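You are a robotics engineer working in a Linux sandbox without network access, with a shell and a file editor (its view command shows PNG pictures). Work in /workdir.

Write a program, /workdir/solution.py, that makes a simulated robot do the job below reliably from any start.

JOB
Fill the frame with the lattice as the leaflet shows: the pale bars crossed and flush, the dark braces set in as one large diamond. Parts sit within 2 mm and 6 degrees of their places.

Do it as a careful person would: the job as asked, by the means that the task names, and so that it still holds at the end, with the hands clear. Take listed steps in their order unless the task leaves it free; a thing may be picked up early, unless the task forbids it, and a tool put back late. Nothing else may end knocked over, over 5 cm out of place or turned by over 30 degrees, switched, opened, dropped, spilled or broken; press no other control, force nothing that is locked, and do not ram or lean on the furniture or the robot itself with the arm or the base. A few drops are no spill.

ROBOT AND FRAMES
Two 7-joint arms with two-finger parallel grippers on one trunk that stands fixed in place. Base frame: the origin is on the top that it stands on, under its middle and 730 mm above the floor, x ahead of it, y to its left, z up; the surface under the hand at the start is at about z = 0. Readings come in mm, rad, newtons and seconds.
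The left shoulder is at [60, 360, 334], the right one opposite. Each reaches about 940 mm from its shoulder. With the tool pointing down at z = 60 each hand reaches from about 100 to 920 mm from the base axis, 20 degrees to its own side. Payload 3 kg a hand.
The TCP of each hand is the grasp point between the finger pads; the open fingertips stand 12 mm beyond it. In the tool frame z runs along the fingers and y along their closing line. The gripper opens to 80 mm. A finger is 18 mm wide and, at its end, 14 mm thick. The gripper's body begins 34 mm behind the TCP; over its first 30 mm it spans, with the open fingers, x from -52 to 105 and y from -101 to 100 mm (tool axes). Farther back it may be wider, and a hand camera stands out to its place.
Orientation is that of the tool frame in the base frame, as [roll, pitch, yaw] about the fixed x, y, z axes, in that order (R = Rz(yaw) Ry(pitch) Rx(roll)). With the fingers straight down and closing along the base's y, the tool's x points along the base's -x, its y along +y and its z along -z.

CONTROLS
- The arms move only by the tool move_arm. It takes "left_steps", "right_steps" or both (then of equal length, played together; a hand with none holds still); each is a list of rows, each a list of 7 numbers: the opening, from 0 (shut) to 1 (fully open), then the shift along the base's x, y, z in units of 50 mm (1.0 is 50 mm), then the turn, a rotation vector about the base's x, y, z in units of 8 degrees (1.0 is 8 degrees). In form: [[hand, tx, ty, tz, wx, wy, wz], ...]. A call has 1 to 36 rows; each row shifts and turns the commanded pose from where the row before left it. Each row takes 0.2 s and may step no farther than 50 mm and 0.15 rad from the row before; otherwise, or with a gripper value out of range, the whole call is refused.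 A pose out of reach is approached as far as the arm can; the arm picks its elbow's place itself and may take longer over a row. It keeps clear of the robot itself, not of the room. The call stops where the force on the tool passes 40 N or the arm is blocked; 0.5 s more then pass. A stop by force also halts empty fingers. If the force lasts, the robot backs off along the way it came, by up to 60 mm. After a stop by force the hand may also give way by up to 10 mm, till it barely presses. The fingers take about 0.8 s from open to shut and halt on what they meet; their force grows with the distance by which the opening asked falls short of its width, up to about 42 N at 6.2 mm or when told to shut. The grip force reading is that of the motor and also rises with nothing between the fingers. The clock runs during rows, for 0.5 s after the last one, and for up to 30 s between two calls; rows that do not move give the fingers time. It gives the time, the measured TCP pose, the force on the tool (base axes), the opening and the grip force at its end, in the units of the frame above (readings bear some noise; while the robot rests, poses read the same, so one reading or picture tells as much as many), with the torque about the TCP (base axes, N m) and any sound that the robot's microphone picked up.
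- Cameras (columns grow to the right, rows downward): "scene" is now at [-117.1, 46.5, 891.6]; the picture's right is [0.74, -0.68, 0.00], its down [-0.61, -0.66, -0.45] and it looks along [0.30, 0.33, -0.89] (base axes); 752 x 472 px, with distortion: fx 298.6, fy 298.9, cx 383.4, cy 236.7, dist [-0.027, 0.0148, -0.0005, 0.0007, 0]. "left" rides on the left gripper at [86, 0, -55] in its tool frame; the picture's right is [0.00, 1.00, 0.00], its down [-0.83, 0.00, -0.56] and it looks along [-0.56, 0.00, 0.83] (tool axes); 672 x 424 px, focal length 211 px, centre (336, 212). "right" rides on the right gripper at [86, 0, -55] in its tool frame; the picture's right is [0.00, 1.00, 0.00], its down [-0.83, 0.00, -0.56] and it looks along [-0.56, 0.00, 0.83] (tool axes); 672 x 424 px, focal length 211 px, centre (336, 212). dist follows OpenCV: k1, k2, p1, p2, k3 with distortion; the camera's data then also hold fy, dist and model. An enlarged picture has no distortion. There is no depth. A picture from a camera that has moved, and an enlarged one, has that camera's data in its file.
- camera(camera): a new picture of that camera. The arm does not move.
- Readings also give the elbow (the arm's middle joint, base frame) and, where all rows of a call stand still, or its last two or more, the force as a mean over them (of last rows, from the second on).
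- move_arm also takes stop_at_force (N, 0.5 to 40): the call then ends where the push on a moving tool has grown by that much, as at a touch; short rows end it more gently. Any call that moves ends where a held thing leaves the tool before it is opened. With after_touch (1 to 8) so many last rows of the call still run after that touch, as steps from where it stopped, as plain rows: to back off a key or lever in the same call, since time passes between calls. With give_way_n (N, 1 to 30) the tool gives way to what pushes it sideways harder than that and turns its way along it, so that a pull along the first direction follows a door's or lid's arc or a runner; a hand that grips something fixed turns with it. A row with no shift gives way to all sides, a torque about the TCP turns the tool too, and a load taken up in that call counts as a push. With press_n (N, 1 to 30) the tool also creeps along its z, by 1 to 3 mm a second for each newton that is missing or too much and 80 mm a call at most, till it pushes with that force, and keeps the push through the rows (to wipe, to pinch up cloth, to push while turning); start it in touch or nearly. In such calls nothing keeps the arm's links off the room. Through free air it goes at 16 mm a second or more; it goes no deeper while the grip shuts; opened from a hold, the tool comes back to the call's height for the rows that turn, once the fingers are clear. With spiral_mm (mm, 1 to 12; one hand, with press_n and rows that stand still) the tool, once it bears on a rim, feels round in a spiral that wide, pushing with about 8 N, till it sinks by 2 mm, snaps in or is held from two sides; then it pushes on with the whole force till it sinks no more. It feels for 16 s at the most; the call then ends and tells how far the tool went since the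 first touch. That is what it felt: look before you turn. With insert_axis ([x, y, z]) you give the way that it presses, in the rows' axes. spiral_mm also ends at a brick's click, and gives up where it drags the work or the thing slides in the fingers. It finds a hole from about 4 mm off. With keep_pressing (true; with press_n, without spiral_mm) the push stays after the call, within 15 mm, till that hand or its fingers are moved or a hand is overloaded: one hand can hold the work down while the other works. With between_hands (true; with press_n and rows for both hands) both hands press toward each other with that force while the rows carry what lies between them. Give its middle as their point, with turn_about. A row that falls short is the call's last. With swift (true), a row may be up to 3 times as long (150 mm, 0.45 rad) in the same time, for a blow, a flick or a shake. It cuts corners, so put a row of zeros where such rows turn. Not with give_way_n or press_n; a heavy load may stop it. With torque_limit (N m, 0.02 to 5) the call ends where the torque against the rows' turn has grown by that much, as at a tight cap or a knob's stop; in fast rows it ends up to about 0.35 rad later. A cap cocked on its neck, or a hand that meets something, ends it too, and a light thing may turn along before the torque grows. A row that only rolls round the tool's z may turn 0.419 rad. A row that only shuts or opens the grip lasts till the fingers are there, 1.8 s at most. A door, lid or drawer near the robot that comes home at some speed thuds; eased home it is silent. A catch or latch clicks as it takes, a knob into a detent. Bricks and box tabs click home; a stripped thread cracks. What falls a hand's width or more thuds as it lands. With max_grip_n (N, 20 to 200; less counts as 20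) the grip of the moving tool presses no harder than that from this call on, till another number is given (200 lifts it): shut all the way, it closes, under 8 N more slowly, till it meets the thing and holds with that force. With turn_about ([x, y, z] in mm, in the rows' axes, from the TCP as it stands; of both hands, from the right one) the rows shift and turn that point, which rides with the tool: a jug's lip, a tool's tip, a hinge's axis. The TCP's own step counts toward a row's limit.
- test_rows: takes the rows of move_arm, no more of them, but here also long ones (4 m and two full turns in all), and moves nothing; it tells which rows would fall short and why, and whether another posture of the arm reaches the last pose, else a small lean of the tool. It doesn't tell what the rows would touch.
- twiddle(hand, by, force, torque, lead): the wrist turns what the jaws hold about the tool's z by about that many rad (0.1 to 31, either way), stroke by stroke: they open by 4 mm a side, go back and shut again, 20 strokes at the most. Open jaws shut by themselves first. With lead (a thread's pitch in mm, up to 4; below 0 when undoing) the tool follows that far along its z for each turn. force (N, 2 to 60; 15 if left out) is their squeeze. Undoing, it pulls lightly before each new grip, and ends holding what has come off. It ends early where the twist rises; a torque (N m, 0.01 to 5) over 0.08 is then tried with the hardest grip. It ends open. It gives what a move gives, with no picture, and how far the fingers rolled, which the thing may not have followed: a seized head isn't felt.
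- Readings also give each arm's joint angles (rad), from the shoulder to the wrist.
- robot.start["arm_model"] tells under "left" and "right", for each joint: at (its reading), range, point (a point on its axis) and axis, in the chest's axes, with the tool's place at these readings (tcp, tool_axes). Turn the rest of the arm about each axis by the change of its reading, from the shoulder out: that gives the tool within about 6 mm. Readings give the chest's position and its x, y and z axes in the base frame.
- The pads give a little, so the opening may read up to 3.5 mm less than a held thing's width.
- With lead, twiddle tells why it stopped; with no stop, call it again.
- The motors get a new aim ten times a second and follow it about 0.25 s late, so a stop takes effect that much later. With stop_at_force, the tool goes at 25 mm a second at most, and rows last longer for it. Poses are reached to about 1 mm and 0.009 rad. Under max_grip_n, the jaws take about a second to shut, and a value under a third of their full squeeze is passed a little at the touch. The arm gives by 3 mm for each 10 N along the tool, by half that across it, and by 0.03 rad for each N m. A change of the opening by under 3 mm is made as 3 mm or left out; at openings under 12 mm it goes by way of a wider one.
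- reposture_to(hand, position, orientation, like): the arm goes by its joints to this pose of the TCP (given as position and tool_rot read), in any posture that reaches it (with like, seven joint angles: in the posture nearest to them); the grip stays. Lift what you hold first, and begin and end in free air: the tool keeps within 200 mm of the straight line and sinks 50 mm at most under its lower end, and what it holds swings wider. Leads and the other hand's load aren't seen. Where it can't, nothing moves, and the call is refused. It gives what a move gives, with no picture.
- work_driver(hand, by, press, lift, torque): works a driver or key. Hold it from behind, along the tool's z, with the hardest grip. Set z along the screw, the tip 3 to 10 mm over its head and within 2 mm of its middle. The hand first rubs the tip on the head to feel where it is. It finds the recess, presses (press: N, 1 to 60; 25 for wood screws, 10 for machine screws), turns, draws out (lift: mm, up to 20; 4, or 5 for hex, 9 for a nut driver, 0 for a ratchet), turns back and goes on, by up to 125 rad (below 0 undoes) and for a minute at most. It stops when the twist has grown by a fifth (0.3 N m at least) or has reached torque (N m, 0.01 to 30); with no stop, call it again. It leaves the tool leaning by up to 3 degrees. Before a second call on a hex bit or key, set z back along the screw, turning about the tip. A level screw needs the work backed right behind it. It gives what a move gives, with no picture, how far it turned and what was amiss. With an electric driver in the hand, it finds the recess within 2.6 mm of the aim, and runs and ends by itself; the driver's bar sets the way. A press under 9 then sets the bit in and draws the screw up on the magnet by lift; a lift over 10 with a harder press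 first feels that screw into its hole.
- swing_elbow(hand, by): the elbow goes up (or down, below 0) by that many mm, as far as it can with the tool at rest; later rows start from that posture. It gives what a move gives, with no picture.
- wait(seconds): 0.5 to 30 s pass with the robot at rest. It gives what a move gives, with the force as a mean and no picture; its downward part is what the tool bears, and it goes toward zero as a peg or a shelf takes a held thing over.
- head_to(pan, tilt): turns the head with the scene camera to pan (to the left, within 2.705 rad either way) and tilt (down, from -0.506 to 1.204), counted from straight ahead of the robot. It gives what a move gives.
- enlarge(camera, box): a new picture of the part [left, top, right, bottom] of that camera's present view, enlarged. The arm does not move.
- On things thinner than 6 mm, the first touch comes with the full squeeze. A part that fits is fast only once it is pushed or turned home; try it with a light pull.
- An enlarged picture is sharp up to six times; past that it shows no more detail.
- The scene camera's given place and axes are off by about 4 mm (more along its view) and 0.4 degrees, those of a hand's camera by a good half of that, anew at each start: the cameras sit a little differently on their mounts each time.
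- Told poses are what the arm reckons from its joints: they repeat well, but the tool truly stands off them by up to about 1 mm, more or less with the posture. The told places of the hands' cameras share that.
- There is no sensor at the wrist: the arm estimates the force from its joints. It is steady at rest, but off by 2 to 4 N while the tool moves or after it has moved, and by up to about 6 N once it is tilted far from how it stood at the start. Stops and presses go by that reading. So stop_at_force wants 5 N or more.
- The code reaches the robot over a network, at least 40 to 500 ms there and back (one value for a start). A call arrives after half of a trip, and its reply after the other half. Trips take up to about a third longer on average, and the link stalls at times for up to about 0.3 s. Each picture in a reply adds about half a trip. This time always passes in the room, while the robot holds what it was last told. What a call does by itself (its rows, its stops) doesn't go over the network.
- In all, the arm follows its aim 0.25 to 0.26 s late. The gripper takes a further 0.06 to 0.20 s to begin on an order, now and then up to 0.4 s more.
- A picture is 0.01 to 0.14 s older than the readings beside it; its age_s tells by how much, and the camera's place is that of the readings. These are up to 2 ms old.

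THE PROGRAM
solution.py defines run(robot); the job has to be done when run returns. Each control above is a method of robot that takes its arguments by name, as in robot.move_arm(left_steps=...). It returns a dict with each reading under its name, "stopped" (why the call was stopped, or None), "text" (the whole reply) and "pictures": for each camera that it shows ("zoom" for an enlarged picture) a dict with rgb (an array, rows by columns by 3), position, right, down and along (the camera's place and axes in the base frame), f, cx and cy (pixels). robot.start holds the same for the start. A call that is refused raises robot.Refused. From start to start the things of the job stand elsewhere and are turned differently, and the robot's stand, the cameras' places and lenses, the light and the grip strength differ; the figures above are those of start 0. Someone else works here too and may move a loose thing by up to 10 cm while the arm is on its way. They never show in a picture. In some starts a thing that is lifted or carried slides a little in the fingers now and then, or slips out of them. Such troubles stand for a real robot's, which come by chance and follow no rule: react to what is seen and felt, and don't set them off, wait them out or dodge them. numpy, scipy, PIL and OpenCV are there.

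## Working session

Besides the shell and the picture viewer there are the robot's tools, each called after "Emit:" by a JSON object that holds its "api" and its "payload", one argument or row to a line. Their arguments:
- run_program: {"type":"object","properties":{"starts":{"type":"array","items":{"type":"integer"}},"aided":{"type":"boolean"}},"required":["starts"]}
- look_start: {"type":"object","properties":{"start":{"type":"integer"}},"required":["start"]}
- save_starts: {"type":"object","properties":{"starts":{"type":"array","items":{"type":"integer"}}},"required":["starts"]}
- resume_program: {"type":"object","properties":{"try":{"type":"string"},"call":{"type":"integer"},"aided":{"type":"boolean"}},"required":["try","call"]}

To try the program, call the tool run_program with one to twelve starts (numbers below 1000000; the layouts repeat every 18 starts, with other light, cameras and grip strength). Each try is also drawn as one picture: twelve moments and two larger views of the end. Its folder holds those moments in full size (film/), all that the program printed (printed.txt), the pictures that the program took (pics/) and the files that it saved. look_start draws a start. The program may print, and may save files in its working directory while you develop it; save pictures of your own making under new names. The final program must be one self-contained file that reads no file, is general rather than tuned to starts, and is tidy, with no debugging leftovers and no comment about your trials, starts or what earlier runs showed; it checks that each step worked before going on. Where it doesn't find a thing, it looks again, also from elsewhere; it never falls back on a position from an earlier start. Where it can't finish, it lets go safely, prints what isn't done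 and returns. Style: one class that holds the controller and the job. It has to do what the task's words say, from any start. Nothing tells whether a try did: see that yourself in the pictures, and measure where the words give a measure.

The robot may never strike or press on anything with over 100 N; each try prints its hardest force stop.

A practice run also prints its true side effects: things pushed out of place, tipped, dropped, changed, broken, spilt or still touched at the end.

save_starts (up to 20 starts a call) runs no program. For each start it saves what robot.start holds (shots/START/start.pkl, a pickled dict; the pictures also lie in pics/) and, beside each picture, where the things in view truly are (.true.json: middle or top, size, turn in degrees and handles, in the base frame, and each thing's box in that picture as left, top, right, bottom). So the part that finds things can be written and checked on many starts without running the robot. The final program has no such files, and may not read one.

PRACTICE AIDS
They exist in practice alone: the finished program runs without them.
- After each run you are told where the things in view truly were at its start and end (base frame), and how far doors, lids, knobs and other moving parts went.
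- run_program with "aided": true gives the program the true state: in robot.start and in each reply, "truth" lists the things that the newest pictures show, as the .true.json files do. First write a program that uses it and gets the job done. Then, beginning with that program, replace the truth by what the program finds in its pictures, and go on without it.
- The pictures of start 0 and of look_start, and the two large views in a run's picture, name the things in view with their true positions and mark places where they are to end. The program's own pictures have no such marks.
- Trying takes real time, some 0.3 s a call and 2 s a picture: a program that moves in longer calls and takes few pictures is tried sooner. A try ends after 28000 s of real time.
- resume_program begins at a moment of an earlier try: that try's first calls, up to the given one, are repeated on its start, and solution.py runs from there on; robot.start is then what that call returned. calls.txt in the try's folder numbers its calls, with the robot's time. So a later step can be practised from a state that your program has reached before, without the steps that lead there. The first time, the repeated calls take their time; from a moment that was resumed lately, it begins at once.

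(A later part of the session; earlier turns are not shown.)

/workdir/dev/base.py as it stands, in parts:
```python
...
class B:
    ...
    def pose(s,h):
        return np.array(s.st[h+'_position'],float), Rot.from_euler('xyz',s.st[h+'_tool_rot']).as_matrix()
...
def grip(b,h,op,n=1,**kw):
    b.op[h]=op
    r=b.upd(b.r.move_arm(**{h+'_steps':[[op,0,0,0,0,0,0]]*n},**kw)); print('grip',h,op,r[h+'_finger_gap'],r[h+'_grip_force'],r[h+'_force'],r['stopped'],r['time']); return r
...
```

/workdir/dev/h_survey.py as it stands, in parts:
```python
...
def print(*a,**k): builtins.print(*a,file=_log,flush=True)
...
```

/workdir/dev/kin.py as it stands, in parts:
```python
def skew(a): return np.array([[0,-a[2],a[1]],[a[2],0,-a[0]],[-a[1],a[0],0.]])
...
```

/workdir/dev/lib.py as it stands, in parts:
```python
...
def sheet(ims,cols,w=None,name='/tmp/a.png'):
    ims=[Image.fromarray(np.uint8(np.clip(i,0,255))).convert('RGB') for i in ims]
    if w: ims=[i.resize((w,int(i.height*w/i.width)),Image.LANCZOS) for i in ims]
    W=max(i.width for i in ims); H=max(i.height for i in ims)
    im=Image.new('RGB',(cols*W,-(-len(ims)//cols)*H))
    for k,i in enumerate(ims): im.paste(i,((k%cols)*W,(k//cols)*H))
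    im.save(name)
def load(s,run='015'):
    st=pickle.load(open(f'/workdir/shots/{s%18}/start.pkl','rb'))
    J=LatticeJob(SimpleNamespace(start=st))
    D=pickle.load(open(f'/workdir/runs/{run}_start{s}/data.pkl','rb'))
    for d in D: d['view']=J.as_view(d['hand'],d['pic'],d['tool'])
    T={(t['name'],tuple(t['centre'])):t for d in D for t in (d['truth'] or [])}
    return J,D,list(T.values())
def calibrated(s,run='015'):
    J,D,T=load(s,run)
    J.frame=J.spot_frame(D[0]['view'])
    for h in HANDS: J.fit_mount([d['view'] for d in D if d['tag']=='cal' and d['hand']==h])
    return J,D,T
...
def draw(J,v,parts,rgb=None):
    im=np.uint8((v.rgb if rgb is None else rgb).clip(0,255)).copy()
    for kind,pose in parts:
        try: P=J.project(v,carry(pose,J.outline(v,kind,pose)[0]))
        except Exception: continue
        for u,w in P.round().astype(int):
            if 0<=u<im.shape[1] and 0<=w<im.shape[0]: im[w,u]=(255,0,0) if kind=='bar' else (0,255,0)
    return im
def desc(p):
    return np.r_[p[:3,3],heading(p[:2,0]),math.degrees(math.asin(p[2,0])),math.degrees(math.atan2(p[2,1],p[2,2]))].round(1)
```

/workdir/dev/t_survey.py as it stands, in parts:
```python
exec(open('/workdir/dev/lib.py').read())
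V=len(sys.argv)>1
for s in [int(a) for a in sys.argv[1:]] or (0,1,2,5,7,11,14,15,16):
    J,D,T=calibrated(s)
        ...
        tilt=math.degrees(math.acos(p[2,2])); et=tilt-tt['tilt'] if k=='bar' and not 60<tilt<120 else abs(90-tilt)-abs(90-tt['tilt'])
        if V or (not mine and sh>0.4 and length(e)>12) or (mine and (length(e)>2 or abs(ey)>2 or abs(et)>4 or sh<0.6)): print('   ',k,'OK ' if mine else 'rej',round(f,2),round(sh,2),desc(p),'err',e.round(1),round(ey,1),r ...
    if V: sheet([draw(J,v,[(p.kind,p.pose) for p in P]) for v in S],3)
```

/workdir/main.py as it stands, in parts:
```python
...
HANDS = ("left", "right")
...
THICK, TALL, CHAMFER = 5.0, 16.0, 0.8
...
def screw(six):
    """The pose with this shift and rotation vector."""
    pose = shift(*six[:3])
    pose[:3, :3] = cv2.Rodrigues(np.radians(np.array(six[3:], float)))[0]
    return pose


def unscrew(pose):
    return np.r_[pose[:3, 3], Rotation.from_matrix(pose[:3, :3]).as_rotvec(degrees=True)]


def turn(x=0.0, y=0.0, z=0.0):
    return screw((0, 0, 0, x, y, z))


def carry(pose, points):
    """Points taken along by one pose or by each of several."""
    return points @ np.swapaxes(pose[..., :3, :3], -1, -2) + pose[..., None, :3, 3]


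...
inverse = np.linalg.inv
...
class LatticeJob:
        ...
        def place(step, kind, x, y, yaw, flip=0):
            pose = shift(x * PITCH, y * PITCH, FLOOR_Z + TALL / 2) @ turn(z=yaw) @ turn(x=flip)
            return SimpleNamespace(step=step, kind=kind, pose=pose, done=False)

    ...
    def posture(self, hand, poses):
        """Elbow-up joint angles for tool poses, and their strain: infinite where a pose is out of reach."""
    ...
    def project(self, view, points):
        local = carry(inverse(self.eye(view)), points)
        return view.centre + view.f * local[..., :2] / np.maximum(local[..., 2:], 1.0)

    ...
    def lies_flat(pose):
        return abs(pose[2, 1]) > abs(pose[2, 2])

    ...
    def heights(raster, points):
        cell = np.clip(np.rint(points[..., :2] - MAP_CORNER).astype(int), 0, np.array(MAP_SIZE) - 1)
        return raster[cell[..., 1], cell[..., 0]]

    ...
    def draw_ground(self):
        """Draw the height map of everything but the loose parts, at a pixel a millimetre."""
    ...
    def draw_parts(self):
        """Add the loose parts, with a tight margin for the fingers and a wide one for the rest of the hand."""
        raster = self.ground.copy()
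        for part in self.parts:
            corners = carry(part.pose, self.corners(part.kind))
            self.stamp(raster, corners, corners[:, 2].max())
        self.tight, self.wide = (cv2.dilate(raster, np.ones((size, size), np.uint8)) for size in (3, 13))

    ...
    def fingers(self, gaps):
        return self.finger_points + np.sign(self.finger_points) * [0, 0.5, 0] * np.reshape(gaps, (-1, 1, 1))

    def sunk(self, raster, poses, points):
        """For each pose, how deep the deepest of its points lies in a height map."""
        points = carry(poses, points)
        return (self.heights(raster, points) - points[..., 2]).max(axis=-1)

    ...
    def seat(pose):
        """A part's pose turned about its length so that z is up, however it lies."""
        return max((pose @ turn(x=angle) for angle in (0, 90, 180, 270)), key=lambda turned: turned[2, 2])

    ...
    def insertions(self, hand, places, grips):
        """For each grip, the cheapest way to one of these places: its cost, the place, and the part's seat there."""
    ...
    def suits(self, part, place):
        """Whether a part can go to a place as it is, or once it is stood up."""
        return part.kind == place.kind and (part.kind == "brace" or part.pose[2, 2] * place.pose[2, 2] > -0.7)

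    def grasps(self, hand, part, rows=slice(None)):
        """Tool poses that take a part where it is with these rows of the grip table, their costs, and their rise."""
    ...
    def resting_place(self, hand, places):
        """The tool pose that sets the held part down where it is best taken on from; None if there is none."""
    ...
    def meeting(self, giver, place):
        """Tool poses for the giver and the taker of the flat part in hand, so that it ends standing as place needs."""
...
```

Emit:
{"api": "run_program", "payload": {
  "starts": [3,4,6,8,9,10,12,13,17],
  "aided": true
}}

```text
start 3: the program ran to its end; ended at 112 s after 61 calls; force stops 0; side effects: none; picture: runs/017_start3/film.png
truly, at the start (base frame, mm): notched bar middle [218.0, 301.0, 19.0], turned 92.0 degrees; notched bar middle [292.0, 270.0, 19.0], turned -90.0 degrees; notched bar middle [211.0, 147.0, 19.0], turned -3.0 degrees; notched bar middle [376.0, 270.0, 19.0], turned -90.0 degrees; notched bar middle [418.0, 270.0, 19.0], turned -90.0 degrees; notched bar middle [460.0, 270.0, 19.0], turned -90.0 degrees; pointed brace middle [468.0, -234.0, 19.0], turned 110.0 degrees; pointed brace middle [402.0, -147.0, 19.0], turned 177.0 degrees; pointed brace middle [499.0, 40.0, 19.0], turned -109.0 degrees; pointed brace middle [503.0, -100.0, 19.0], turned -47.0 degrees; pointed brace middle [262.0, -359.0, 19.0], turned -127.0 degrees; pointed brace middle [325.0, -355.0, 19.0], turned 105.0 degrees; pointed brace middle [230.0, -269.0, 19.0], turned 179.0 degrees; pointed brace middle [186.0, -321.0, 9.0], turned 50.0 degrees; lattice panel leaflet middle [640.0, 0.0, 133.0], turned -90.0 degrees; lattice frame middle [343.0, 0.0, 20.0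], turned -90.0 degrees
truly, at the end (base frame, mm): notched bar middle [218.0, 301.0, 19.0], turned 92.0 degrees; notched bar middle [292.0, 270.0, 19.0], turned -90.0 degrees; notched bar middle [211.0, 147.0, 19.0], turned -3.0 degrees; notched bar middle [376.0, 270.0, 19.0], turned -90.0 degrees; notched bar middle [418.0, 270.0, 19.0], turned -90.0 degrees; notched bar middle [460.0, 270.0, 19.0], turned -90.0 degrees; pointed brace middle [468.0, -234.0, 19.0], turned 110.0 degrees; pointed brace middle [402.0, -147.0, 19.0], turned 177.0 degrees; pointed brace middle [499.0, 40.0, 19.0], turned -109.0 degrees; pointed brace middle [503.0, -100.0, 19.0], turned -47.0 degrees; pointed brace middle [262.0, -359.0, 19.0], turned -127.0 degrees; pointed brace middle [325.0, -355.0, 19.0], turned 105.0 degrees; pointed brace middle [230.0, -269.0, 19.0], turned 179.0 degrees; pointed brace middle [186.0, -321.0, 9.0], turned 50.0 degrees; turned knob middle [275.0, -662.0, 193.0], turned -90.0 degrees; top rail middle [275.0, -780.0, 166.0], turned -90.0 degrees

start 4: the program ran to its end; ended at 109 s after 61 calls; force stops 0; side effects: none; picture: runs/017_start4/film.png
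truly, at the start (base frame, mm): notched bar middle [188.0, 99.0, 17.0], turned 138.0 degrees; notched bar middle [292.0, 170.0, 19.0], turned -90.0 degrees; notched bar middle [334.0, 170.0, 19.0], turned -90.0 degrees; notched bar middle [376.0, 170.0, 19.0], turned -90.0 degrees; notched bar middle [418.0, 170.0, 19.0], turned -90.0 degrees; notched bar middle [460.0, 170.0, 19.0], turned -90.0 degrees; pointed brace middle [191.0, -49.0, 8.0], turned -86.0 degrees; pointed brace middle [493.0, -301.0, 19.0], turned -67.0 degrees; pointed brace middle [334.0, -265.0, 19.0], turned 112.0 degrees; pointed brace middle [425.0, -248.0, 19.0], turned -88.0 degrees; pointed brace middle [464.0, -481.0, 19.0], turned 24.0 degrees; pointed brace middle [201.0, -361.0, 19.0], turned 137.0 degrees; pointed brace middle [499.0, -433.0, 19.0], turned -166.0 degrees; pointed brace middle [299.0, -348.0, 19.0], turned 117.0 degrees; lattice panel leaflet middle [644.0, -103.0, 133.0], turned -92.0 degrees; lattice frame middle [343.0, -100.0, 20.0], turned -90.0 degrees
truly, at the end (base frame, mm): notched bar middle [188.0, 99.0, 17.0], turned 138.0 degrees; notched bar middle [292.0, 170.0, 19.0], turned -90.0 degrees; notched bar middle [334.0, 170.0, 19.0], turned -90.0 degrees; notched bar middle [376.0, 170.0, 19.0], turned -90.0 degrees; notched bar middle [418.0, 170.0, 19.0], turned -90.0 degrees; notched bar middle [460.0, 170.0, 19.0], turned -90.0 degrees; pointed brace middle [191.0, -49.0, 8.0], turned -86.0 degrees; pointed brace middle [493.0, -301.0, 19.0], turned -67.0 degrees; pointed brace middle [334.0, -265.0, 19.0], turned 112.0 degrees; pointed brace middle [425.0, -248.0, 19.0], turned -88.0 degrees; pointed brace middle [464.0, -481.0, 19.0], turned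 24.0 degrees; pointed brace middle [201.0, -361.0, 19.0], turned 137.0 degrees; pointed brace middle [499.0, -433.0, 19.0], turned -166.0 degrees; pointed brace middle [299.0, -348.0, 19.0], turned 117.0 degrees; turned knob middle [275.0, -762.0, 193.0], turned -90.0 degrees; top rail middle [275.0, -880.0, 166.0], turned -90.0 degrees

start 6: the program ran to its end; ended at 108 s after 58 calls; force stops 0; side effects: none; picture: runs/017_start6/film.png
truly, at the start (base frame, mm): notched bar middle [212.0, 192.0, 19.0], turned 114.0 degrees; notched bar middle [292.0, 170.0, 19.0], turned -90.0 degrees; notched bar middle [506.0, 212.0, 19.0], turned -100.0 degrees; notched bar middle [376.0, 170.0, 19.0], turned -90.0 degrees; notched bar middle [418.0, 170.0, 19.0], turned -90.0 degrees; notched bar middle [460.0, 170.0, 19.0], turned -90.0 degrees; pointed brace middle [275.0, -233.0, 19.0], turned 169.0 degrees; pointed brace middle [403.0, -254.0, 19.0], turned -172.0 degrees; pointed brace middle [497.0, -190.0, 19.0], turned -26.0 degrees; pointed brace middle [470.0, -314.0, 19.0], turned 59.0 degrees; pointed brace middle [190.0, -220.0, 8.0], turned 103.0 degrees; pointed brace middle [203.0, -313.0, 19.0], turned 59.0 degrees; pointed brace middle [261.0, -285.0, 19.0], turned -176.0 degrees; pointed brace middle [363.0, -501.0, 16.0], turned 81.0 degrees; lattice panel leaflet middle [644.0, -171.0, 133.0], turned -91.0 degrees; lattice frame middle [343.0, -100.0, 20.0], turned -90.0 degrees
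truly, at the end (base frame, mm): notched bar middle [212.0, 192.0, 19.0], turned 114.0 degrees; notched bar middle [292.0, 170.0, 19.0], turned -90.0 degrees; notched bar middle [506.0, 212.0, 19.0], turned -100.0 degrees; notched bar middle [376.0, 170.0, 19.0], turned -90.0 degrees; notched bar middle [418.0, 170.0, 19.0], turned -90.0 degrees; notched bar middle [460.0, 170.0, 19.0], turned -90.0 degrees; pointed brace middle [275.0, -233.0, 19.0], turned 169.0 degrees; pointed brace middle [403.0, -254.0, 19.0], turned -172.0 degrees; pointed brace middle [497.0, -190.0, 19.0], turned -26.0 degrees; pointed brace middle [470.0, -314.0, 19.0], turned 59.0 degrees; pointed brace middle [190.0, -220.0, 8.0], turned 103.0 degrees; pointed brace middle [203.0, -313.0, 19.0], turned 59.0 degrees; pointed brace middle [261.0, -285.0, 19.0], turned -176.0 degrees; pointed brace middle [363.0, -501.0, 16.0], turned 81.0 degrees; turned knob middle [275.0, -762.0, 193.0], turned -90.0 degrees; top rail middle [275.0, -880.0, 166.0], turned -90.0 degrees

start 8: the program ran to its end; ended at 138 s after 62 calls; force stops 0; side effects: none; picture: runs/017_start8/film.png
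truly, at the start (base frame, mm): notched bar middle [196.0, 231.0, 18.0], turned -127.0 degrees; notched bar middle [292.0, 270.0, 19.0], turned -90.0 degrees; notched bar middle [334.0, 270.0, 19.0], turned -90.0 degrees; notched bar middle [376.0, 270.0, 19.0], turned -90.0 degrees; notched bar middle [418.0, 270.0, 19.0], turned -90.0 degrees; notched bar middle [460.0, 270.0, 19.0], turned -90.0 degrees; pointed brace middle [281.0, -276.0, 19.0], turned 176.0 degrees; pointed brace middle [376.0, -166.0, 19.0], turned 167.0 degrees; pointed brace middle [486.0, -181.0, 19.0], turned -40.0 degrees; pointed brace middle [524.0, -89.0, 3.0], turned 98.0 degrees; pointed brace middle [250.0, -150.0, 19.0], turned 162.0 degrees; pointed brace middle [321.0, -387.0, 19.0], turned -73.0 degrees; pointed brace middle [209.0, -261.0, 19.0], turned 104.0 degrees; pointed brace middle [358.0, -371.0, 19.0], turned 101.0 degrees; lattice panel leaflet middle [651.0, 10.0, 133.0], turned -90.0 degrees; lattice frame middle [343.0, 0.0, 20.0], turned -90.0 degrees
truly, at the end (base frame, mm): notched bar middle [196.0, 231.0, 18.0], turned -127.0 degrees; notched bar middle [292.0, 270.0, 19.0], turned -90.0 degrees; notched bar middle [334.0, 270.0, 19.0], turned -90.0 degrees; notched bar middle [376.0, 270.0, 19.0], turned -90.0 degrees; notched bar middle [418.0, 270.0, 19.0], turned -90.0 degrees; notched bar middle [460.0, 270.0, 19.0], turned -90.0 degrees; pointed brace middle [281.0, -276.0, 19.0], turned 176.0 degrees; pointed brace middle [376.0, -166.0, 19.0], turned 167.0 degrees; pointed brace middle [486.0, -181.0, 19.0], turned -40.0 degrees; pointed brace middle [524.0, -89.0, 3.0], turned 98.0 degrees; pointed brace middle [250.0, -150.0, 19.0], turned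 162.0 degrees; pointed brace middle [321.0, -387.0, 19.0], turned -73.0 degrees; pointed brace middle [209.0, -261.0, 19.0], turned 104.0 degrees; pointed brace middle [358.0, -371.0, 19.0], turned 101.0 degrees; turned knob middle [275.0, -662.0, 193.0], turned -90.0 degrees; top rail middle [275.0, -780.0, 166.0], turned -90.0 degrees

start 9: the program ran to its end; ended at 104 s after 61 calls; force stops 0; side effects: none; picture: runs/017_start9/film.png
truly, at the start (base frame, mm): notched bar middle [250.0, 520.0, 19.0], turned -90.0 degrees; notched bar middle [334.0, 520.0, 19.0], turned -90.0 degrees; notched bar middle [376.0, 520.0, 19.0], turned -90.0 degrees; notched bar middle [418.0, 520.0, 19.0], turned -90.0 degrees; notched bar middle [460.0, 520.0, 19.0], turned -90.0 degrees; pointed brace middle [237.0, 64.0, 19.0], turned -70.0 degrees; pointed brace middle [490.0, 229.0, 19.0], turned 96.0 degrees; pointed brace middle [381.0, 45.0, 19.0], turned -90.0 degrees; pointed brace middle [518.0, 29.0, 8.0], turned 79.0 degrees; pointed brace middle [390.0, -138.0, 19.0], turned 77.0 degrees; pointed brace middle [479.0, -125.0, 19.0], turned 168.0 degrees; pointed brace middle [337.0, -39.0, 19.0], turned -14.0 degrees; pointed brace middle [339.0, -88.0, 19.0], turned -9.0 degrees; lattice panel leaflet middle [628.0, 320.0, 133.0], turned -91.0 degrees; lattice frame middle [343.0, 250.0, 20.0], turned -90.0 degrees; lattice panel parts board middle [355.0, 250.0, 8.0], turned -90.0 degrees
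truly, at the end (base frame, mm): notched bar middle [250.0, 520.0, 19.0], turned -90.0 degrees; notched bar middle [178.0, 527.0, 3.0], turned -95.0 degrees; notched bar middle [334.0, 520.0, 19.0], turned -90.0 degrees; notched bar middle [376.0, 520.0, 19.0], turned -90.0 degrees; notched bar middle [418.0, 520.0, 19.0], turned -90.0 degrees; notched bar middle [460.0, 520.0, 19.0], turned -90.0 degrees; pointed brace middle [237.0, 64.0, 19.0], turned -70.0 degrees; pointed brace middle [490.0, 229.0, 19.0], turned 96.0 degrees; pointed brace middle [381.0, 45.0, 19.0], turned -90.0 degrees; pointed brace middle [518.0, 29.0, 8.0], turned 79.0 degrees; pointed brace middle [390.0, -138.0, 19.0], turned 77.0 degrees; pointed brace middle [479.0, -125.0, 19.0], turned 168.0 degrees; pointed brace middle [337.0, -39.0, 19.0], turned -14.0 degrees; pointed brace middle [339.0, -88.0, 19.0], turned -9.0 degrees; turned knob middle [275.0, -648.0, 193.0], turned -90.0 degrees; top rail middle [275.0, -530.0, 166.0], turned -90.0 degrees

start 10: the program ran to its end; ended at 114 s after 60 calls; force stops 0; side effects: none; picture: runs/017_start10/film.png
truly, at the start (base frame, mm): notched bar middle [214.0, 357.0, 19.0], turned 81.0 degrees; notched bar middle [292.0, 370.0, 19.0], turned -90.0 degrees; notched bar middle [334.0, 370.0, 19.0], turned -90.0 degrees; notched bar middle [376.0, 370.0, 19.0], turned -90.0 degrees; notched bar middle [418.0, 370.0, 19.0], turned -90.0 degrees; notched bar middle [460.0, 370.0, 19.0], turned -90.0 degrees; pointed brace middle [278.0, -309.0, 3.0], turned -21.0 degrees; pointed brace middle [323.0, -105.0, 19.0], turned -90.0 degrees; pointed brace middle [476.0, 60.0, 19.0], turned 114.0 degrees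; pointed brace middle [436.0, -35.0, 19.0], turned -158.0 degrees; pointed brace middle [346.0, -161.0, 19.0], turned -93.0 degrees; pointed brace middle [179.0, -36.0, 3.0], turned -82.0 degrees; pointed brace middle [203.0, -263.0, 19.0], turned 89.0 degrees; pointed brace middle [488.0, -131.0, 19.0], turned 93.0 degrees; lattice panel leaflet middle [630.0, 96.0, 133.0], turned -89.0 degrees; lattice frame middle [343.0, 100.0, 20.0], turned -90.0 degrees
truly, at the end (base frame, mm): notched bar middle [214.0, 357.0, 19.0], turned 81.0 degrees; notched bar middle [292.0, 370.0, 19.0], turned -90.0 degrees; notched bar middle [334.0, 370.0, 19.0], turned -90.0 degrees; notched bar middle [376.0, 370.0, 19.0], turned -90.0 degrees; notched bar middle [418.0, 370.0, 19.0], turned -90.0 degrees; notched bar middle [460.0, 370.0, 19.0], turned -90.0 degrees; pointed brace middle [278.0, -309.0, 3.0], turned -21.0 degrees; pointed brace middle [323.0, -105.0, 19.0], turned -90.0 degrees; pointed brace middle [476.0, 60.0, 19.0], turned 114.0 degrees; pointed brace middle [436.0, -35.0, 19.0], turned -158.0 degrees; pointed brace middle [346.0, -161.0, 19.0], turned -93.0 degrees; pointed brace middle [179.0, -36.0, 3.0], turned -82.0 degrees; pointed brace middle [203.0, -263.0, 19.0], turned 89.0 degrees; pointed brace middle [488.0, -131.0, 19.0], turned 93.0 degrees; turned knob middle [275.0, -798.0, 193.0], turned -90.0 degrees; top rail middle [275.0, -680.0, 166.0], turned -90.0 degrees

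start 12: the program ran to its end; ended at 111 s after 61 calls; force stops 0; side effects: none; picture: runs/017_start12/film.png
truly, at the start (base frame, mm): notched bar middle [191.0, 107.0, 17.0], turned 134.0 degrees; notched bar middle [292.0, 170.0, 19.0], turned -90.0 degrees; notched bar middle [502.0, 227.0, 19.0], turned 78.0 degrees; notched bar middle [376.0, 170.0, 19.0], turned -90.0 degrees; notched bar middle [418.0, 170.0, 19.0], turned -90.0 degrees; notched bar middle [460.0, 170.0, 19.0], turned -90.0 degrees; pointed brace middle [266.0, -437.0, 19.0], turned -163.0 degrees; pointed brace middle [331.0, -249.0, 19.0], turned 0.0 degrees; pointed brace middle [499.0, -170.0, 19.0], turned 146.0 degrees; pointed brace middle [478.0, -301.0, 19.0], turned -30.0 degrees; pointed brace middle [246.0, -374.0, 19.0], turned -147.0 degrees; pointed brace middle [292.0, -496.0, 17.0], turned 89.0 degrees; pointed brace middle [491.0, -422.0, 19.0], turned 123.0 degrees; pointed brace middle [442.0, -488.0, 19.0], turned 140.0 degrees; lattice panel leaflet middle [651.0, -81.0, 133.0], turned -89.0 degrees; split spindle middle [316.0, -685.0, 82.0], turned 10.0 degrees
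truly, at the end (base frame, mm): notched bar middle [191.0, 107.0, 17.0], turned 134.0 degrees; notched bar middle [292.0, 170.0, 19.0], turned -90.0 degrees; notched bar middle [502.0, 227.0, 19.0], turned 78.0 degrees; notched bar middle [376.0, 170.0, 19.0], turned -90.0 degrees; notched bar middle [418.0, 170.0, 19.0], turned -90.0 degrees; notched bar middle [460.0, 170.0, 19.0], turned -90.0 degrees; pointed brace middle [266.0, -437.0, 19.0], turned -163.0 degrees; pointed brace middle [331.0, -249.0, 19.0], turned 0.0 degrees; pointed brace middle [499.0, -170.0, 19.0], turned 146.0 degrees; pointed brace middle [478.0, -301.0, 19.0], turned -30.0 degrees; pointed brace middle [246.0, -374.0, 19.0], turned -147.0 degrees; pointed brace middle [292.0, -496.0, 17.0], turned 89.0 degrees; pointed brace middle [491.0, -422.0, 19.0], turned 123.0 degrees; pointed brace middle [442.0, -488.0, 19.0], turned 140.0 degrees; turned knob middle [275.0, -762.0, 193.0], turned -90.0 degrees; top rail middle [275.0, -880.0, 166.0], turned -90.0 degrees

start 13: the program ran to its end; ended at 133 s after 61 calls; force stops 0; side effects: none; picture: runs/017_start13/film.png
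truly, at the start (base frame, mm): notched bar middle [242.0, 620.0, 19.0], turned -90.0 degrees; notched bar middle [284.0, 620.0, 19.0], turned -90.0 degrees; notched bar middle [326.0, 620.0, 19.0], turned -90.0 degrees; notched bar middle [368.0, 620.0, 19.0], turned -90.0 degrees; notched bar middle [410.0, 620.0, 19.0], turned -90.0 degrees; pointed brace middle [429.0, 67.0, 19.0], turned -45.0 degrees; pointed brace middle [482.0, 368.0, 3.0], turned -106.0 degrees; pointed brace middle [445.0, 176.0, 19.0], turned 23.0 degrees; pointed brace middle [308.0, 212.0, 19.0], turned 164.0 degrees; pointed brace middle [151.0, 12.0, 19.0], turned -146.0 degrees; pointed brace middle [185.0, 116.0, 19.0], turned 176.0 degrees; pointed brace middle [166.0, 79.0, 19.0], turned 148.0 degrees; pointed brace middle [288.0, 80.0, 19.0], turned 143.0 degrees; lattice panel leaflet middle [593.0, 377.0, 133.0], turned -89.0 degrees; lattice frame middle [293.0, 350.0, 20.0], turned -90.0 degrees; lattice panel parts board middle [305.0, 350.0, 8.0], turned -90.0 degrees
truly, at the end (base frame, mm): notched bar middle [242.0, 620.0, 19.0], turned -90.0 degrees; notched bar middle [284.0, 620.0, 19.0], turned -90.0 degrees; notched bar middle [326.0, 620.0, 19.0], turned -90.0 degrees; notched bar middle [368.0, 620.0, 19.0], turned -90.0 degrees; notched bar middle [410.0, 620.0, 19.0], turned -90.0 degrees; pointed brace middle [429.0, 67.0, 19.0], turned -45.0 degrees; pointed brace middle [482.0, 368.0, 3.0], turned -106.0 degrees; pointed brace middle [445.0, 176.0, 19.0], turned 23.0 degrees; pointed brace middle [308.0, 212.0, 19.0], turned 164.0 degrees; pointed brace middle [151.0, 12.0, 19.0], turned -146.0 degrees; pointed brace middle [185.0, 116.0, 19.0], turned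 176.0 degrees; pointed brace middle [166.0, 79.0, 19.0], turned 148.0 degrees; pointed brace middle [288.0, 80.0, 19.0], turned 143.0 degrees; turned knob middle [225.0, -548.0, 193.0], turned -90.0 degrees; spindle middle [225.0, -500.0, 96.0], turned -90.0 degrees; scrap tray middle [260.0, -655.0, 15.0], turned -90.0 degrees

start 17: the program ran to its end; ended at 130 s after 61 calls; force stops 0; side effects: none; picture: runs/017_start17/film.png
truly, at the start (base frame, mm): notched bar middle [292.0, 620.0, 19.0], turned -90.0 degrees; notched bar middle [334.0, 620.0, 19.0], turned -90.0 degrees; notched bar middle [376.0, 620.0, 19.0], turned -90.0 degrees; notched bar middle [418.0, 620.0, 19.0], turned -90.0 degrees; notched bar middle [460.0, 620.0, 19.0], turned -90.0 degrees; pointed brace middle [402.0, 57.0, 19.0], turned -3.0 degrees; pointed brace middle [498.0, 321.0, 19.0], turned -148.0 degrees; pointed brace middle [496.0, 378.0, 19.0], turned -28.0 degrees; pointed brace middle [461.0, 165.0, 19.0], turned -74.0 degrees; pointed brace middle [357.0, -44.0, 17.0], turned -87.0 degrees; pointed brace middle [181.0, 231.0, 8.0], turned 145.0 degrees; pointed brace middle [435.0, 0.0, 19.0], turned -22.0 degrees; pointed brace middle [189.0, 30.0, 16.0], turned 5.0 degrees; lattice panel leaflet middle [651.0, 335.0, 133.0], turned -90.0 degrees; lattice frame middle [343.0, 350.0, 20.0], turned -90.0 degrees; lattice panel parts board middle [355.0, 350.0, 8.0], turned -90.0 degrees
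truly, at the end (base frame, mm): notched bar middle [182.0, 645.0, 11.0], turned 58.0 degrees; notched bar middle [292.0, 620.0, 19.0], turned -90.0 degrees; notched bar middle [334.0, 620.0, 19.0], turned -90.0 degrees; notched bar middle [376.0, 620.0, 19.0], turned -90.0 degrees; notched bar middle [418.0, 620.0, 19.0], turned -90.0 degrees; notched bar middle [460.0, 620.0, 19.0], turned -90.0 degrees; pointed brace middle [402.0, 57.0, 19.0], turned -3.0 degrees; pointed brace middle [498.0, 321.0, 19.0], turned -148.0 degrees; pointed brace middle [496.0, 378.0, 19.0], turned -28.0 degrees; pointed brace middle [461.0, 165.0, 19.0], turned -74.0 degrees; pointed brace middle [357.0, -44.0, 17.0], turned -87.0 degrees; pointed brace middle [181.0, 231.0, 8.0], turned 145.0 degrees; pointed brace middle [435.0, 0.0, 19.0], turned -22.0 degrees; pointed brace middle [189.0, 30.0, 16.0], turned 5.0 degrees; turned knob middle [275.0, -548.0, 193.0], turned -90.0 degrees; spindle middle [275.0, -500.0, 96.0], turned -90.0 degrees
```

```bash
cd /workdir; sed -i "s/^def load(s,run='015'):/def load(s,run=None):\n    run=run or ('015' if s in (0,1,2,5,7,11,14,15,16) else '017')/; s/^def calibrated(s,run='015'):/def calibrated(s,run=None):/" dev/lib.py
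sed -i 's/or (0,1,2,5,7,11,14,15,16):/or range(18):/; s/^    if V: sheet/    J.parts=P; pickle.dump({k:getattr(J,k) for k in ("frame","parts","leaflet_foot","mount","tint")},open(f"\/tmp\/job{s}.pkl","wb"))\n    if V: sheet/; s/(not mine and sh>0.4 and/(not mine and sh>0.5 and/; s/^V=len(sys.argv)>1/V=len(sys.argv)==2/' dev/t_survey.py
(OMP_NUM_THREADS=1 python3 dev/t_survey.py 0 1 2 5 7 11 14 15 16 >/dev/null &  OMP_NUM_THREADS=1 python3 dev/t_survey.py 3 4 6 8 9 10 12 13 17; wait)
cat > dev/t_plan.py <<'EOF'
exec(open('/workdir/dev/lib.py').read())
class Sim(LatticeJob):
    def sim(self):
        out=[]
        for step in (2,3,4,5):
            for _ in range(12):
                places=[p for p in self.places if p.step==step and not p.done]
                if not places: break
                plan=self.plan(places)
                if plan is None:
                    ps=[p for p in self.parts if self.suits(p,places[0])]
                    out.append('\n   NOPLAN %s\n'%[desc(p.pose).tolist() for p in ps]); places[0].done=True; self.parts.remove(ps[0]); self.draw_ground(); continue
                h,part=plan.hand,plan.part; flat=self.lies_flat(part.pose); t=self.grips[part.kind,flat]
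                (pose,),_,(rise,)=self.grasps(h,part,[plan.row]); seat=self.seat(part.pose)
                slid=unscrew(inverse(pose)@seat@t.approach[plan.row])
                held=self.held[h]=SimpleNamespace(kind=part.kind,flat=flat,width=t.width[plan.row],own=inverse(seat)@part.pose,seat=screw(slid*[1,0,1,0,1,0])@inverse(t.grip[plan.row]),square=t.skew[plan.row]==0)
                self.aim[h]=pose; self.parts.remove(part); self.draw_parts()
                g=t.grip[plan.row]; s='%s%s%.0f'%(h[0],'F' if flat else '',plan.cost)
                if plan.cost>6: s+='[%d,%d %s p%d k%d r%.0f]'%(*part.pose[:2,3],'end' if held.width>50 else 's%d'%(g@[0,0,12,1])[0],math.degrees(math.acos(-g[2,2]))+.5,t.skew[plan.row],rise)
                if flat:
                    m=self.meeting(h,places[0])
                    if m:
                        give,take,roll=m; self.held[h]=None; h=HANDS[h=='left']; self.aim[h]=take
                        held=self.held[h]=SimpleNamespace(kind=held.kind,flat=False,width=THICK,seat=inverse(take)@give@held.seat@turn(x=roll),own=turn(x=-roll)@held.own,square=False); s+='>HO'
                (c,),((place,target),)=self.insertions(h,places,inverse(held.seat)[None])
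                if c<np.inf and held.square and not held.flat: place.done=True; self.draw_ground()
                else:
                    p=self.resting_place(h,places)
                    if p is None: out.append(s+'>NOSPOT'); places[0].done=True; self.held[h]=None; continue
                    self.parts.append(SimpleNamespace(kind=held.kind,pose=p@held.seat@held.own,tries=0)); self.draw_parts(); s+='>(%d,%d)'%tuple(p[:2,3])
                self.held[h]=None; out.append(s)
            out.append('|')
        return ' '.join(out)
def job(s,cls=Sim):
    J=cls(SimpleNamespace(start=pickle.load(open(f'/workdir/shots/{s}/start.pkl','rb'))))
    J.__dict__.update(pickle.load(open(f'/tmp/job{s}.pkl','rb'))); J.draw_ground(); return J
if __name__=='__main__':
  for s in [int(a) for a in sys.argv[1:]] or range(18):
    J=job(s); t0=time.time(); r=J.sim(); print(s,'%.0fs'%(time.time()-t0),r,flush=True)
EOF
(OMP_NUM_THREADS=1 python3 dev/t_plan.py 0 1 2 3 4 5 6 7 8 > /tmp/p1.txt 2>&1 &  OMP_NUM_THREADS=1 python3 dev/t_plan.py 9 10 11 12 13 14 15 16 17 > /tmp/p2.txt 2>&1; wait); cat /tmp/p1.txt /tmp/p2.txt
```

```text
3 n [6, 8] t 0.4 7.5 14
4 n [6, 8] t 0.3 8.2 14
    bar OK  0.83 0.73 [187.   96.8  16.9 138.2  -5.2  -0.1] err [-1.  -2.2 -0.1] 0.2 -2 tilt 7
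    brace OK  0.9 0.86 [ 198.8 -361.1   19.7  137.4   -0.6    0. ] err [-2.2 -0.1  0.7] 0.4 -1 tilt 0
    brace OK  0.89 0.87 [ 297.  -347.6   19.4  117.1   -0.1   -0. ] err [-2.   0.4  0.4] 0.1 0 tilt 0
    brace OK  0.85 0.81 [ 496.5 -432.6   18.7   14.5   -0.7    0. ] err [-2.5  0.4 -0.3] 0.5 -1 tilt 0
6 n [6, 8] t 0.2 7.5 15
    brace OK  0.95 0.52 [ 194.3 -220.5   14.8   80.4   12.9   -0.2] err [ 4.3 -0.5  6.8] -22.6 -13 tilt 0
    brace OK  0.66 0.9 [ 193.2 -315.7    7.9   59.1   -0.1    0.1] err [ -9.8  -2.7 -11.1] 0.1 0 tilt 0
8 n [6, 8] t 0.2 8.2 15
    bar OK  0.63 0.8 [196.6 231.6  19.9  53.    5.8  -0. ] err [0.6 0.6 1.9] -0.0 -4 tilt 10
9 n [6, 8] t 0.3 8.0 15
10 n [6, 8] t 0.2 8.1 16
    brace OK  0.94 0.91 [178.8 -37.7   2.4  98.2  -0.7  84.8] err [-0.2 -1.7 -0.6] 0.2 5 tilt 90
12 n [6, 8] t 0.2 8.1 15
    brace OK  0.85 0.78 [ 477.7 -301.3   22.   150.2    5.8    0.2] err [-0.3 -0.3  3. ] 0.2 -6 tilt 0
13 n [6, 8] t 0.2 9.1 21
    brace rej 0.43 0.56 [305.7 250.5  18.7   0.4   0.   89.8] err [-2.3 38.5 -0.3] 16.4 -90 tilt 0
    brace rej 0.33 0.54 [364.9 245.1  24.   -0.1  -0.1   0. ] err [56.9 33.1  5. ] 15.9 0 tilt 0
17 n [6, 8] t 0.3 8.5 15
    bar OK  0.99 0.92 [182.  644.7  11.2  58.1   3.7 -88.8] err [-0.  -0.3  0.2] 0.1 -6 tilt 97
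/workdir/main.py:689: RuntimeWarning: invalid value encountered in cast
  cell = np.clip(np.rint(points[..., :2] - MAP_CORNER).astype(int), 0, np.array(MAP_SIZE) - 1)
0 11s l1 l1 l3 | l1 l1 l1 | r0 l1 l1 l1 | r0 r0 l1 lF72[526,139 s19 p25 k25 r1]>(456,156) rF47[468,150 s13 p25 k0 r0]>HO>(462,150) r0 |
1 10s l2 l3 l21[202,585 s23 p12 k0 r0]>(168,49) r0 | l2 l2 l2 | r0 r0 r0 r2 | r0 r0 r23[472,254 end p0 k0 r2]>(418,225) r0 
   NOPLAN [[473.9, 366.1, 1.9, 94.7, -0.8, 92.2]]
 |
2 10s r1 r23[301,127 s-84 p0 k0 r0]>(217,259) r0 
   NOPLAN [[178.0, 343.4, 3.1, 96.5, -0.1, -90.3]]
 | r0 r0 r0 | l0 r0 l0 l0 | l0 l0 l0 l22[491,-115 end p0 k0 r0]>(443,-149) l0 |
3 9s r0 r0 r1 | r0 r0 r0 | l0 r0 l0 l0 | l0 l1 r22[499,39 end p0 k0 r0]>(468,124) r0 lF47[186,-320 s13 p25 k0 r0]>HO>(443,168) l0 |
4 9s r0 r1 r1 | l0 r0 r0 | l0 l0 l0 r0 | r0 l0 l2 r22[491,-301 end p0 k0 r0]>(467,-275) l0 |
5 11s r0 r1 r1 | l0 r0 r0 | l0 l0 l2 r2 | l22[505,-30 end p0 k0 r0]>(467,25) l0 r23[210,-479 s0 p35 k0 r0]>(348,-349) l0 l24[517,-193 end p12 k0 r3]>(465,-222) l0 rF67[529,-475 end p12 k0 r0]>(463,-443) rF47[466,-449 s13 p25 k0 r0]>HO>(461,150) l0 |
6 9s l0 r1 r1 | l0 r0 r0 | l0 l0 l0 l0 | l0 r0 r1 l2 |
7 12s r1 r1 lF48[179,516 s23 p25 k0 r0]>HO>(422,-149) r0 | l1 l1 l1 | r0 r0 r0 l1 | l0 l2 r22[498,96 end p0 k0 r0]>(469,75) r0 lF47[238,-208 s13 p25 k0 r0]>HO>(461,-40) r0 |
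8 11s r0 r0 r0 | r0 r0 r0 | l0 r0 l0 l0 | l0 l0 l1 lF67[523,-88 end p12 k0 r0]>(470,-129) rF47[467,-124 s13 p25 k0 r0]>HO>(411,-149) l0 |
9 9s l2 l3 
   NOPLAN [[178.5, 526.6, 2.3, 85.7, -0.0, -87.5]]
 | l1 l1 l2 | r0 r0 r0 r0 | r0 r0 r1 r22[489,229 end p0 k0 r0]>(468,125) r0 |
/workdir/main.py:689: RuntimeWarning: invalid value encountered in cast
  cell = np.clip(np.rint(points[..., :2] - MAP_CORNER).astype(int), 0, np.array(MAP_SIZE) - 1)
10 12s r0 r0 r25[214,357 s-46 p25 k25 r0]>(217,223) r0 | r0 l1 r1 | r0 l0 r0 l1 | l22[488,-131 s-13 p25 k0 r0]>(486,-150) r0 r23[476,59 end p12 k0 r0]>(443,-44) r0 lF68[178,-37 end p12 k0 r1]>(161,-50) lF47[168,-50 s-13 p25 k0 r0]>HO>(462,-175) l0 lF68[278,-310 end p12 k0 r0]>(268,-335) lF47[268,-325 s-13 p25 k0 r0]>HO>(452,-33) r0 |
11 11s r0 r0 rF48[186,293 s-46 p25 k0 r0]>HO>(347,150) r0 | r0 r0 r0 | l0 l0 l0 l0 | r0 r1 l22[503,-67 end p0 k0 r0]>(468,-124) l0 lF70[526,-200 end p25 k0 r1]>(468,-250) rF47[468,-249 s13 p25 k0 r0]>HO>(412,-149) l0 |
12 9s l0 r1 r1 | l0 r0 r0 | l0 l0 l0 r0 | r0 r1 r2 r3 |
13 9s l2 l3 lF47[129,574 s23 p25 k0 r0]>HO>(346,0) r0 | l2 l2 l2 | r0 r0 r1 r2 | r0 r0 r0 
   NOPLAN [[482.4, 367.3, 3.0, 72.4, -0.2, 90.1]]
 |
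14 11s r0 r0 r0 | r0 r0 r0 | r0 l0 r0 l0 | l0 r22[505,18 s13 p25 k0 r0]>(458,140) r0 lF47[188,-145 s13 p25 k0 r0]>HO>(461,149) l0 lF69[539,-234 end p25 k0 r0]>(469,-253) rF47[467,-250 s13 p25 k0 r0]>HO>(408,-159) l0 |
15 14s r0 r0 r28[194,355 s-84 p25 k0 r7]>(166,161) r0 | r0 l1 r1 | r0 r0 r0 l1 | r22[491,95 end p0 k0 r0]>(467,-23) r0 r22[188,39 end p12 k0 r0]>(169,50) r0 rF66[531,-172 s13 p0 k0 r0]>(479,-141) rF47[468,-148 s13 p25 k0 r0]>HO>(410,-158) l0 lF67[177,-233 end p12 k0 r0]>(143,-231) lF47[143,-224 s-13 p25 k0 r0]>HO>(462,-173) r0 |
16 14s r1 l2 lF49[177,470 s69 p25 k0 r0]>HO>(347,-50) r0 | l1 l1 l1 | r0 r0 r0 r0 | l0 r22[483,142 end p0 k0 r0]>(467,74) r0 rF67[189,174 end p12 k0 r0]>(160,125) rF47[167,125 s13 p25 k0 r0]>HO>(333,-59) r0 lF68[309,-207 end p12 k0 r0]>(315,-235) lF47[315,-225 s13 p25 k0 r0]>HO>(333,-40) r0 |
17 11s l1 l2 lF47[181,644 s-23 p25 k0 r0]>HO>(441,101) r0 | l1 l1 l1 | r0 l1 r1 l1 | r0 r0 l1 rF47[180,230 s-13 p25 k0 r0]>HO>(462,201) r0 |
```

```bash
cd /workdir; python3 dev/t_survey.py 6 | grep brace; cat > /tmp/v.py <<'EOF'
exec(open('/workdir/dev/t_plan.py').read().split("if __name__")[0])
J0,D,T=load(6); J=job(6)
ims=[]
for d in D:
    if d['tag']!='sur': continue
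    v=d['view']; print(v.hand,v.told[:3,3])
    for P in ([203,-313,19],[190,-220,8]):
        u,w=J.project(v,np.array([P],float))[0].astype(int)
        if 0<u<v.rgb.shape[1] and 0<w<v.rgb.shape[0]:
            im=np.pad(draw(J,v,[(p.kind,p.pose) for p in J.parts]),((70,70),(70,70),(0,0))); ims.append(im[w:w+140,u:u+140])
print(v.rgb.shape)
sheet(ims,5,280)
EOF
python3 /tmp/v.py
```

```text
    brace OK  0.95 0.52 [ 194.3 -220.5   14.8   80.4   12.9   -0.2] err [ 4.3 -0.5  6.8] -22.6 -13 tilt 0
    brace OK  0.9 0.9 [ 274.5 -232.9   20.   168.8   -0.7    0.1] err [-0.5  0.1  1. ] -0.2 -1 tilt 0
    brace OK  0.82 0.76 [ 496.8 -191.5   19.   153.8    1.4    0. ] err [-0.2 -1.5 -0. ] -0.2 -1 tilt 0
    brace OK  0.66 0.9 [ 193.2 -315.7    7.9   59.1   -0.1    0.1] err [ -9.8  -2.7 -11.1] 0.1 0 tilt 0
    brace OK  0.65 0.91 [ 469.7 -315.3   18.4   59.1    0.6   -0.2] err [-0.3 -1.3 -0.6] 0.1 -1 tilt 0
    brace OK  0.63 0.96 [ 259.9 -285.    18.8    2.5    0.6   -0. ] err [-1.1  0.  -0.2] -1.5 -1 tilt 0
    brace OK  0.59 0.87 [ 362.7 -500.    15.6   79.9   16.3   -0.3] err [-0.3  1.  -0.4] -1.1 1 tilt 17
    brace OK  0.57 0.98 [ 402.5 -254.7   18.9    7.4    0.    -0.1] err [-0.5 -0.7 -0.1] -0.6 0 tilt 0
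    brace rej 0.44 0.19 [ 198.5 -192.7   13.5   33.8   18.8   76.9] err [ 8.5 27.3  5.5] -69.2 -78 tilt 0
right [ 397.7 -490.2  260.6]
right [ 399.5 -229.3  260.6]
right [339.6 -98.7 260.7]
right [400.5  30.4 259.7]
right [340.6 160.3 260.3]
left [400.2 289.9 258.8]
(424, 672, 3)
```

View /tmp/a.png

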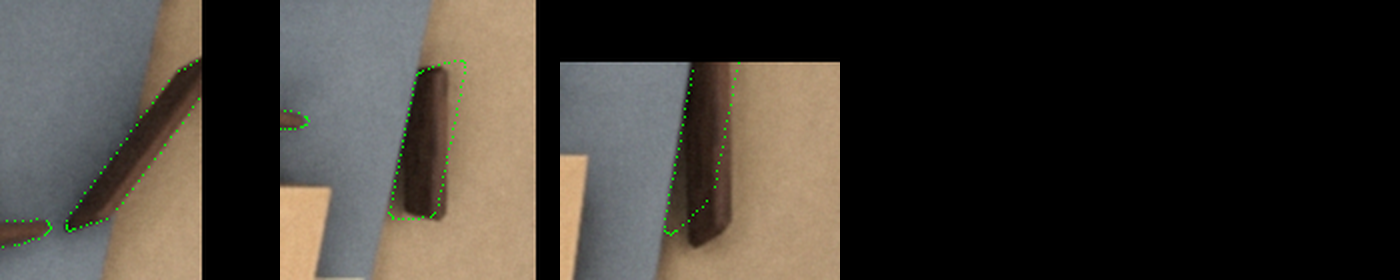

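```bash
cd /workdir; cat > /tmp/v.py <<'EOF'
exec(open('/workdir/dev/t_plan.py').read().split("if __name__")[0])
for s in (1,13):
    J=job(s); part=[p for p in J.parts if abs(p.pose[1,3]-367)<5 and p.kind=='brace'][0]; J.parts=[part]; J.draw_parts()
    print(s,'foot',J.frame[0,3]+J.leaflet_foot[[600,700,800]],desc(part.pose))
    t=J.grips['brace',True]; rows=np.flatnonzero((t.width>50)&(t.gap>68)); T=J.seat(part.pose)@t.approach[rows]
    f=J.sunk(J.tight,T,J.fingers(t.gap[rows])); b=J.sunk(J.wide,T,J.body_points)
    for k in range(len(rows)):
        if f[k]<1.5 and T[k,0,2]>0.1:
            P=carry(T[k],J.body_points); w=np.argmax(J.heights(J.wide,P)-P[:,2])
            print(T[k,:3,3],'z',T[k,:3,2],'x',T[k,0,0].round(1),round(f[k],1),round(b[k],1),J.body_points[w],[J.posture(h,T[k])[1].round(1) for h in HANDS])
EOF
python3 /tmp/v.py
```

```text
1 foot [508.65 509.65 509.65] [473.9 366.1   1.9  94.7  -0.8  92.2]
[480.8  366.87  13.49] z [ 0.17  0.   -0.99] x -1.0 0.5 -13.4 [-52. -35. -45.] [array([0.2]), array([inf])]
[484.29 367.16  13.36] z [ 0.17  0.   -0.99] x -1.0 0.7 -5.0 [-52. -35. -45.] [array([0.1]), array([inf])]
[477.32 366.58  13.63] z [ 0.17  0.   -0.99] x -1.0 0.4 -19.7 [-52. -35. -45.] [array([0.2]), array([inf])]
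[480.8  366.87  13.49] z [ 0.17  0.   -0.99] x 1.0 0.5 59.6 [ 97.  14. -49.] [array([0.2]), array([inf])]
[484.29 367.16  13.36] z [ 0.17  0.   -0.99] x 1.0 0.7 65.9 [ 97.  14. -49.] [array([0.2]), array([inf])]
[477.32 366.58  13.63] z [ 0.17  0.   -0.99] x 1.0 0.4 51.3 [ 97.  14. -49.] [array([0.2]), array([inf])]
[478.28 366.68  14.66] z [ 0.39  0.02 -0.92] x -0.9 0.5 -2.9 [ 86.   0. -56.] [array([inf]), array([inf])]
[481.76 366.96  14.53] z [ 0.39  0.02 -0.92] x -0.9 0.7 -2.6 [ 86.  14. -56.] [array([inf]), array([inf])]
[474.79 366.39  14.8 ] z [ 0.39  0.02 -0.92] x -0.9 0.4 -8.2 [ 97.  14. -49.] [array([inf]), array([inf])]
[478.28 366.68  14.66] z [ 0.39  0.02 -0.92] x 0.9 0.5 1.5 [ 97.  14. -49.] [array([inf]), array([inf])]
[481.76 366.96  14.53] z [ 0.39  0.02 -0.92] x 0.9 0.7 7.8 [ 97.  14. -49.] [array([inf]), array([inf])]
[474.79 366.39  14.8 ] z [ 0.39  0.02 -0.92] x 0.9 0.4 -6.8 [ 97.  14. -49.] [array([inf]), array([inf])]
[476.48 366.53  15.04] z [ 0.54  0.03 -0.84] x -0.8 0.6 10.5 [ 97.  14. -49.] [array([inf]), array([inf])]
[479.97 366.82  14.91] z [ 0.54  0.03 -0.84] x -0.8 0.7 14.8 [ 86.  14. -56.] [array([inf]), array([inf])]
[473.   366.25  15.18] z [ 0.54  0.03 -0.84] x -0.8 0.4 10.4 [ 97.  14. -49.] [array([inf]), array([0.7])]
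[476.48 366.53  15.04] z [ 0.54  0.03 -0.84] x 0.8 0.6 -8.2 [-52. -35. -45.] [array([inf]), array([inf])]
[479.97 366.82  14.91] z [ 0.54  0.03 -0.84] x 0.8 0.7 -8.1 [-52. -35. -45.] [array([inf]), array([inf])]
[473.   366.25  15.18] z [ 0.54  0.03 -0.84] x 0.8 0.4 5.6 [-52. -35. -45.] [array([inf]), array([0.7])]
13 foot [501.97 498.97 495.97] [482.4 367.3   3.   72.4  -0.2  90.1]
```

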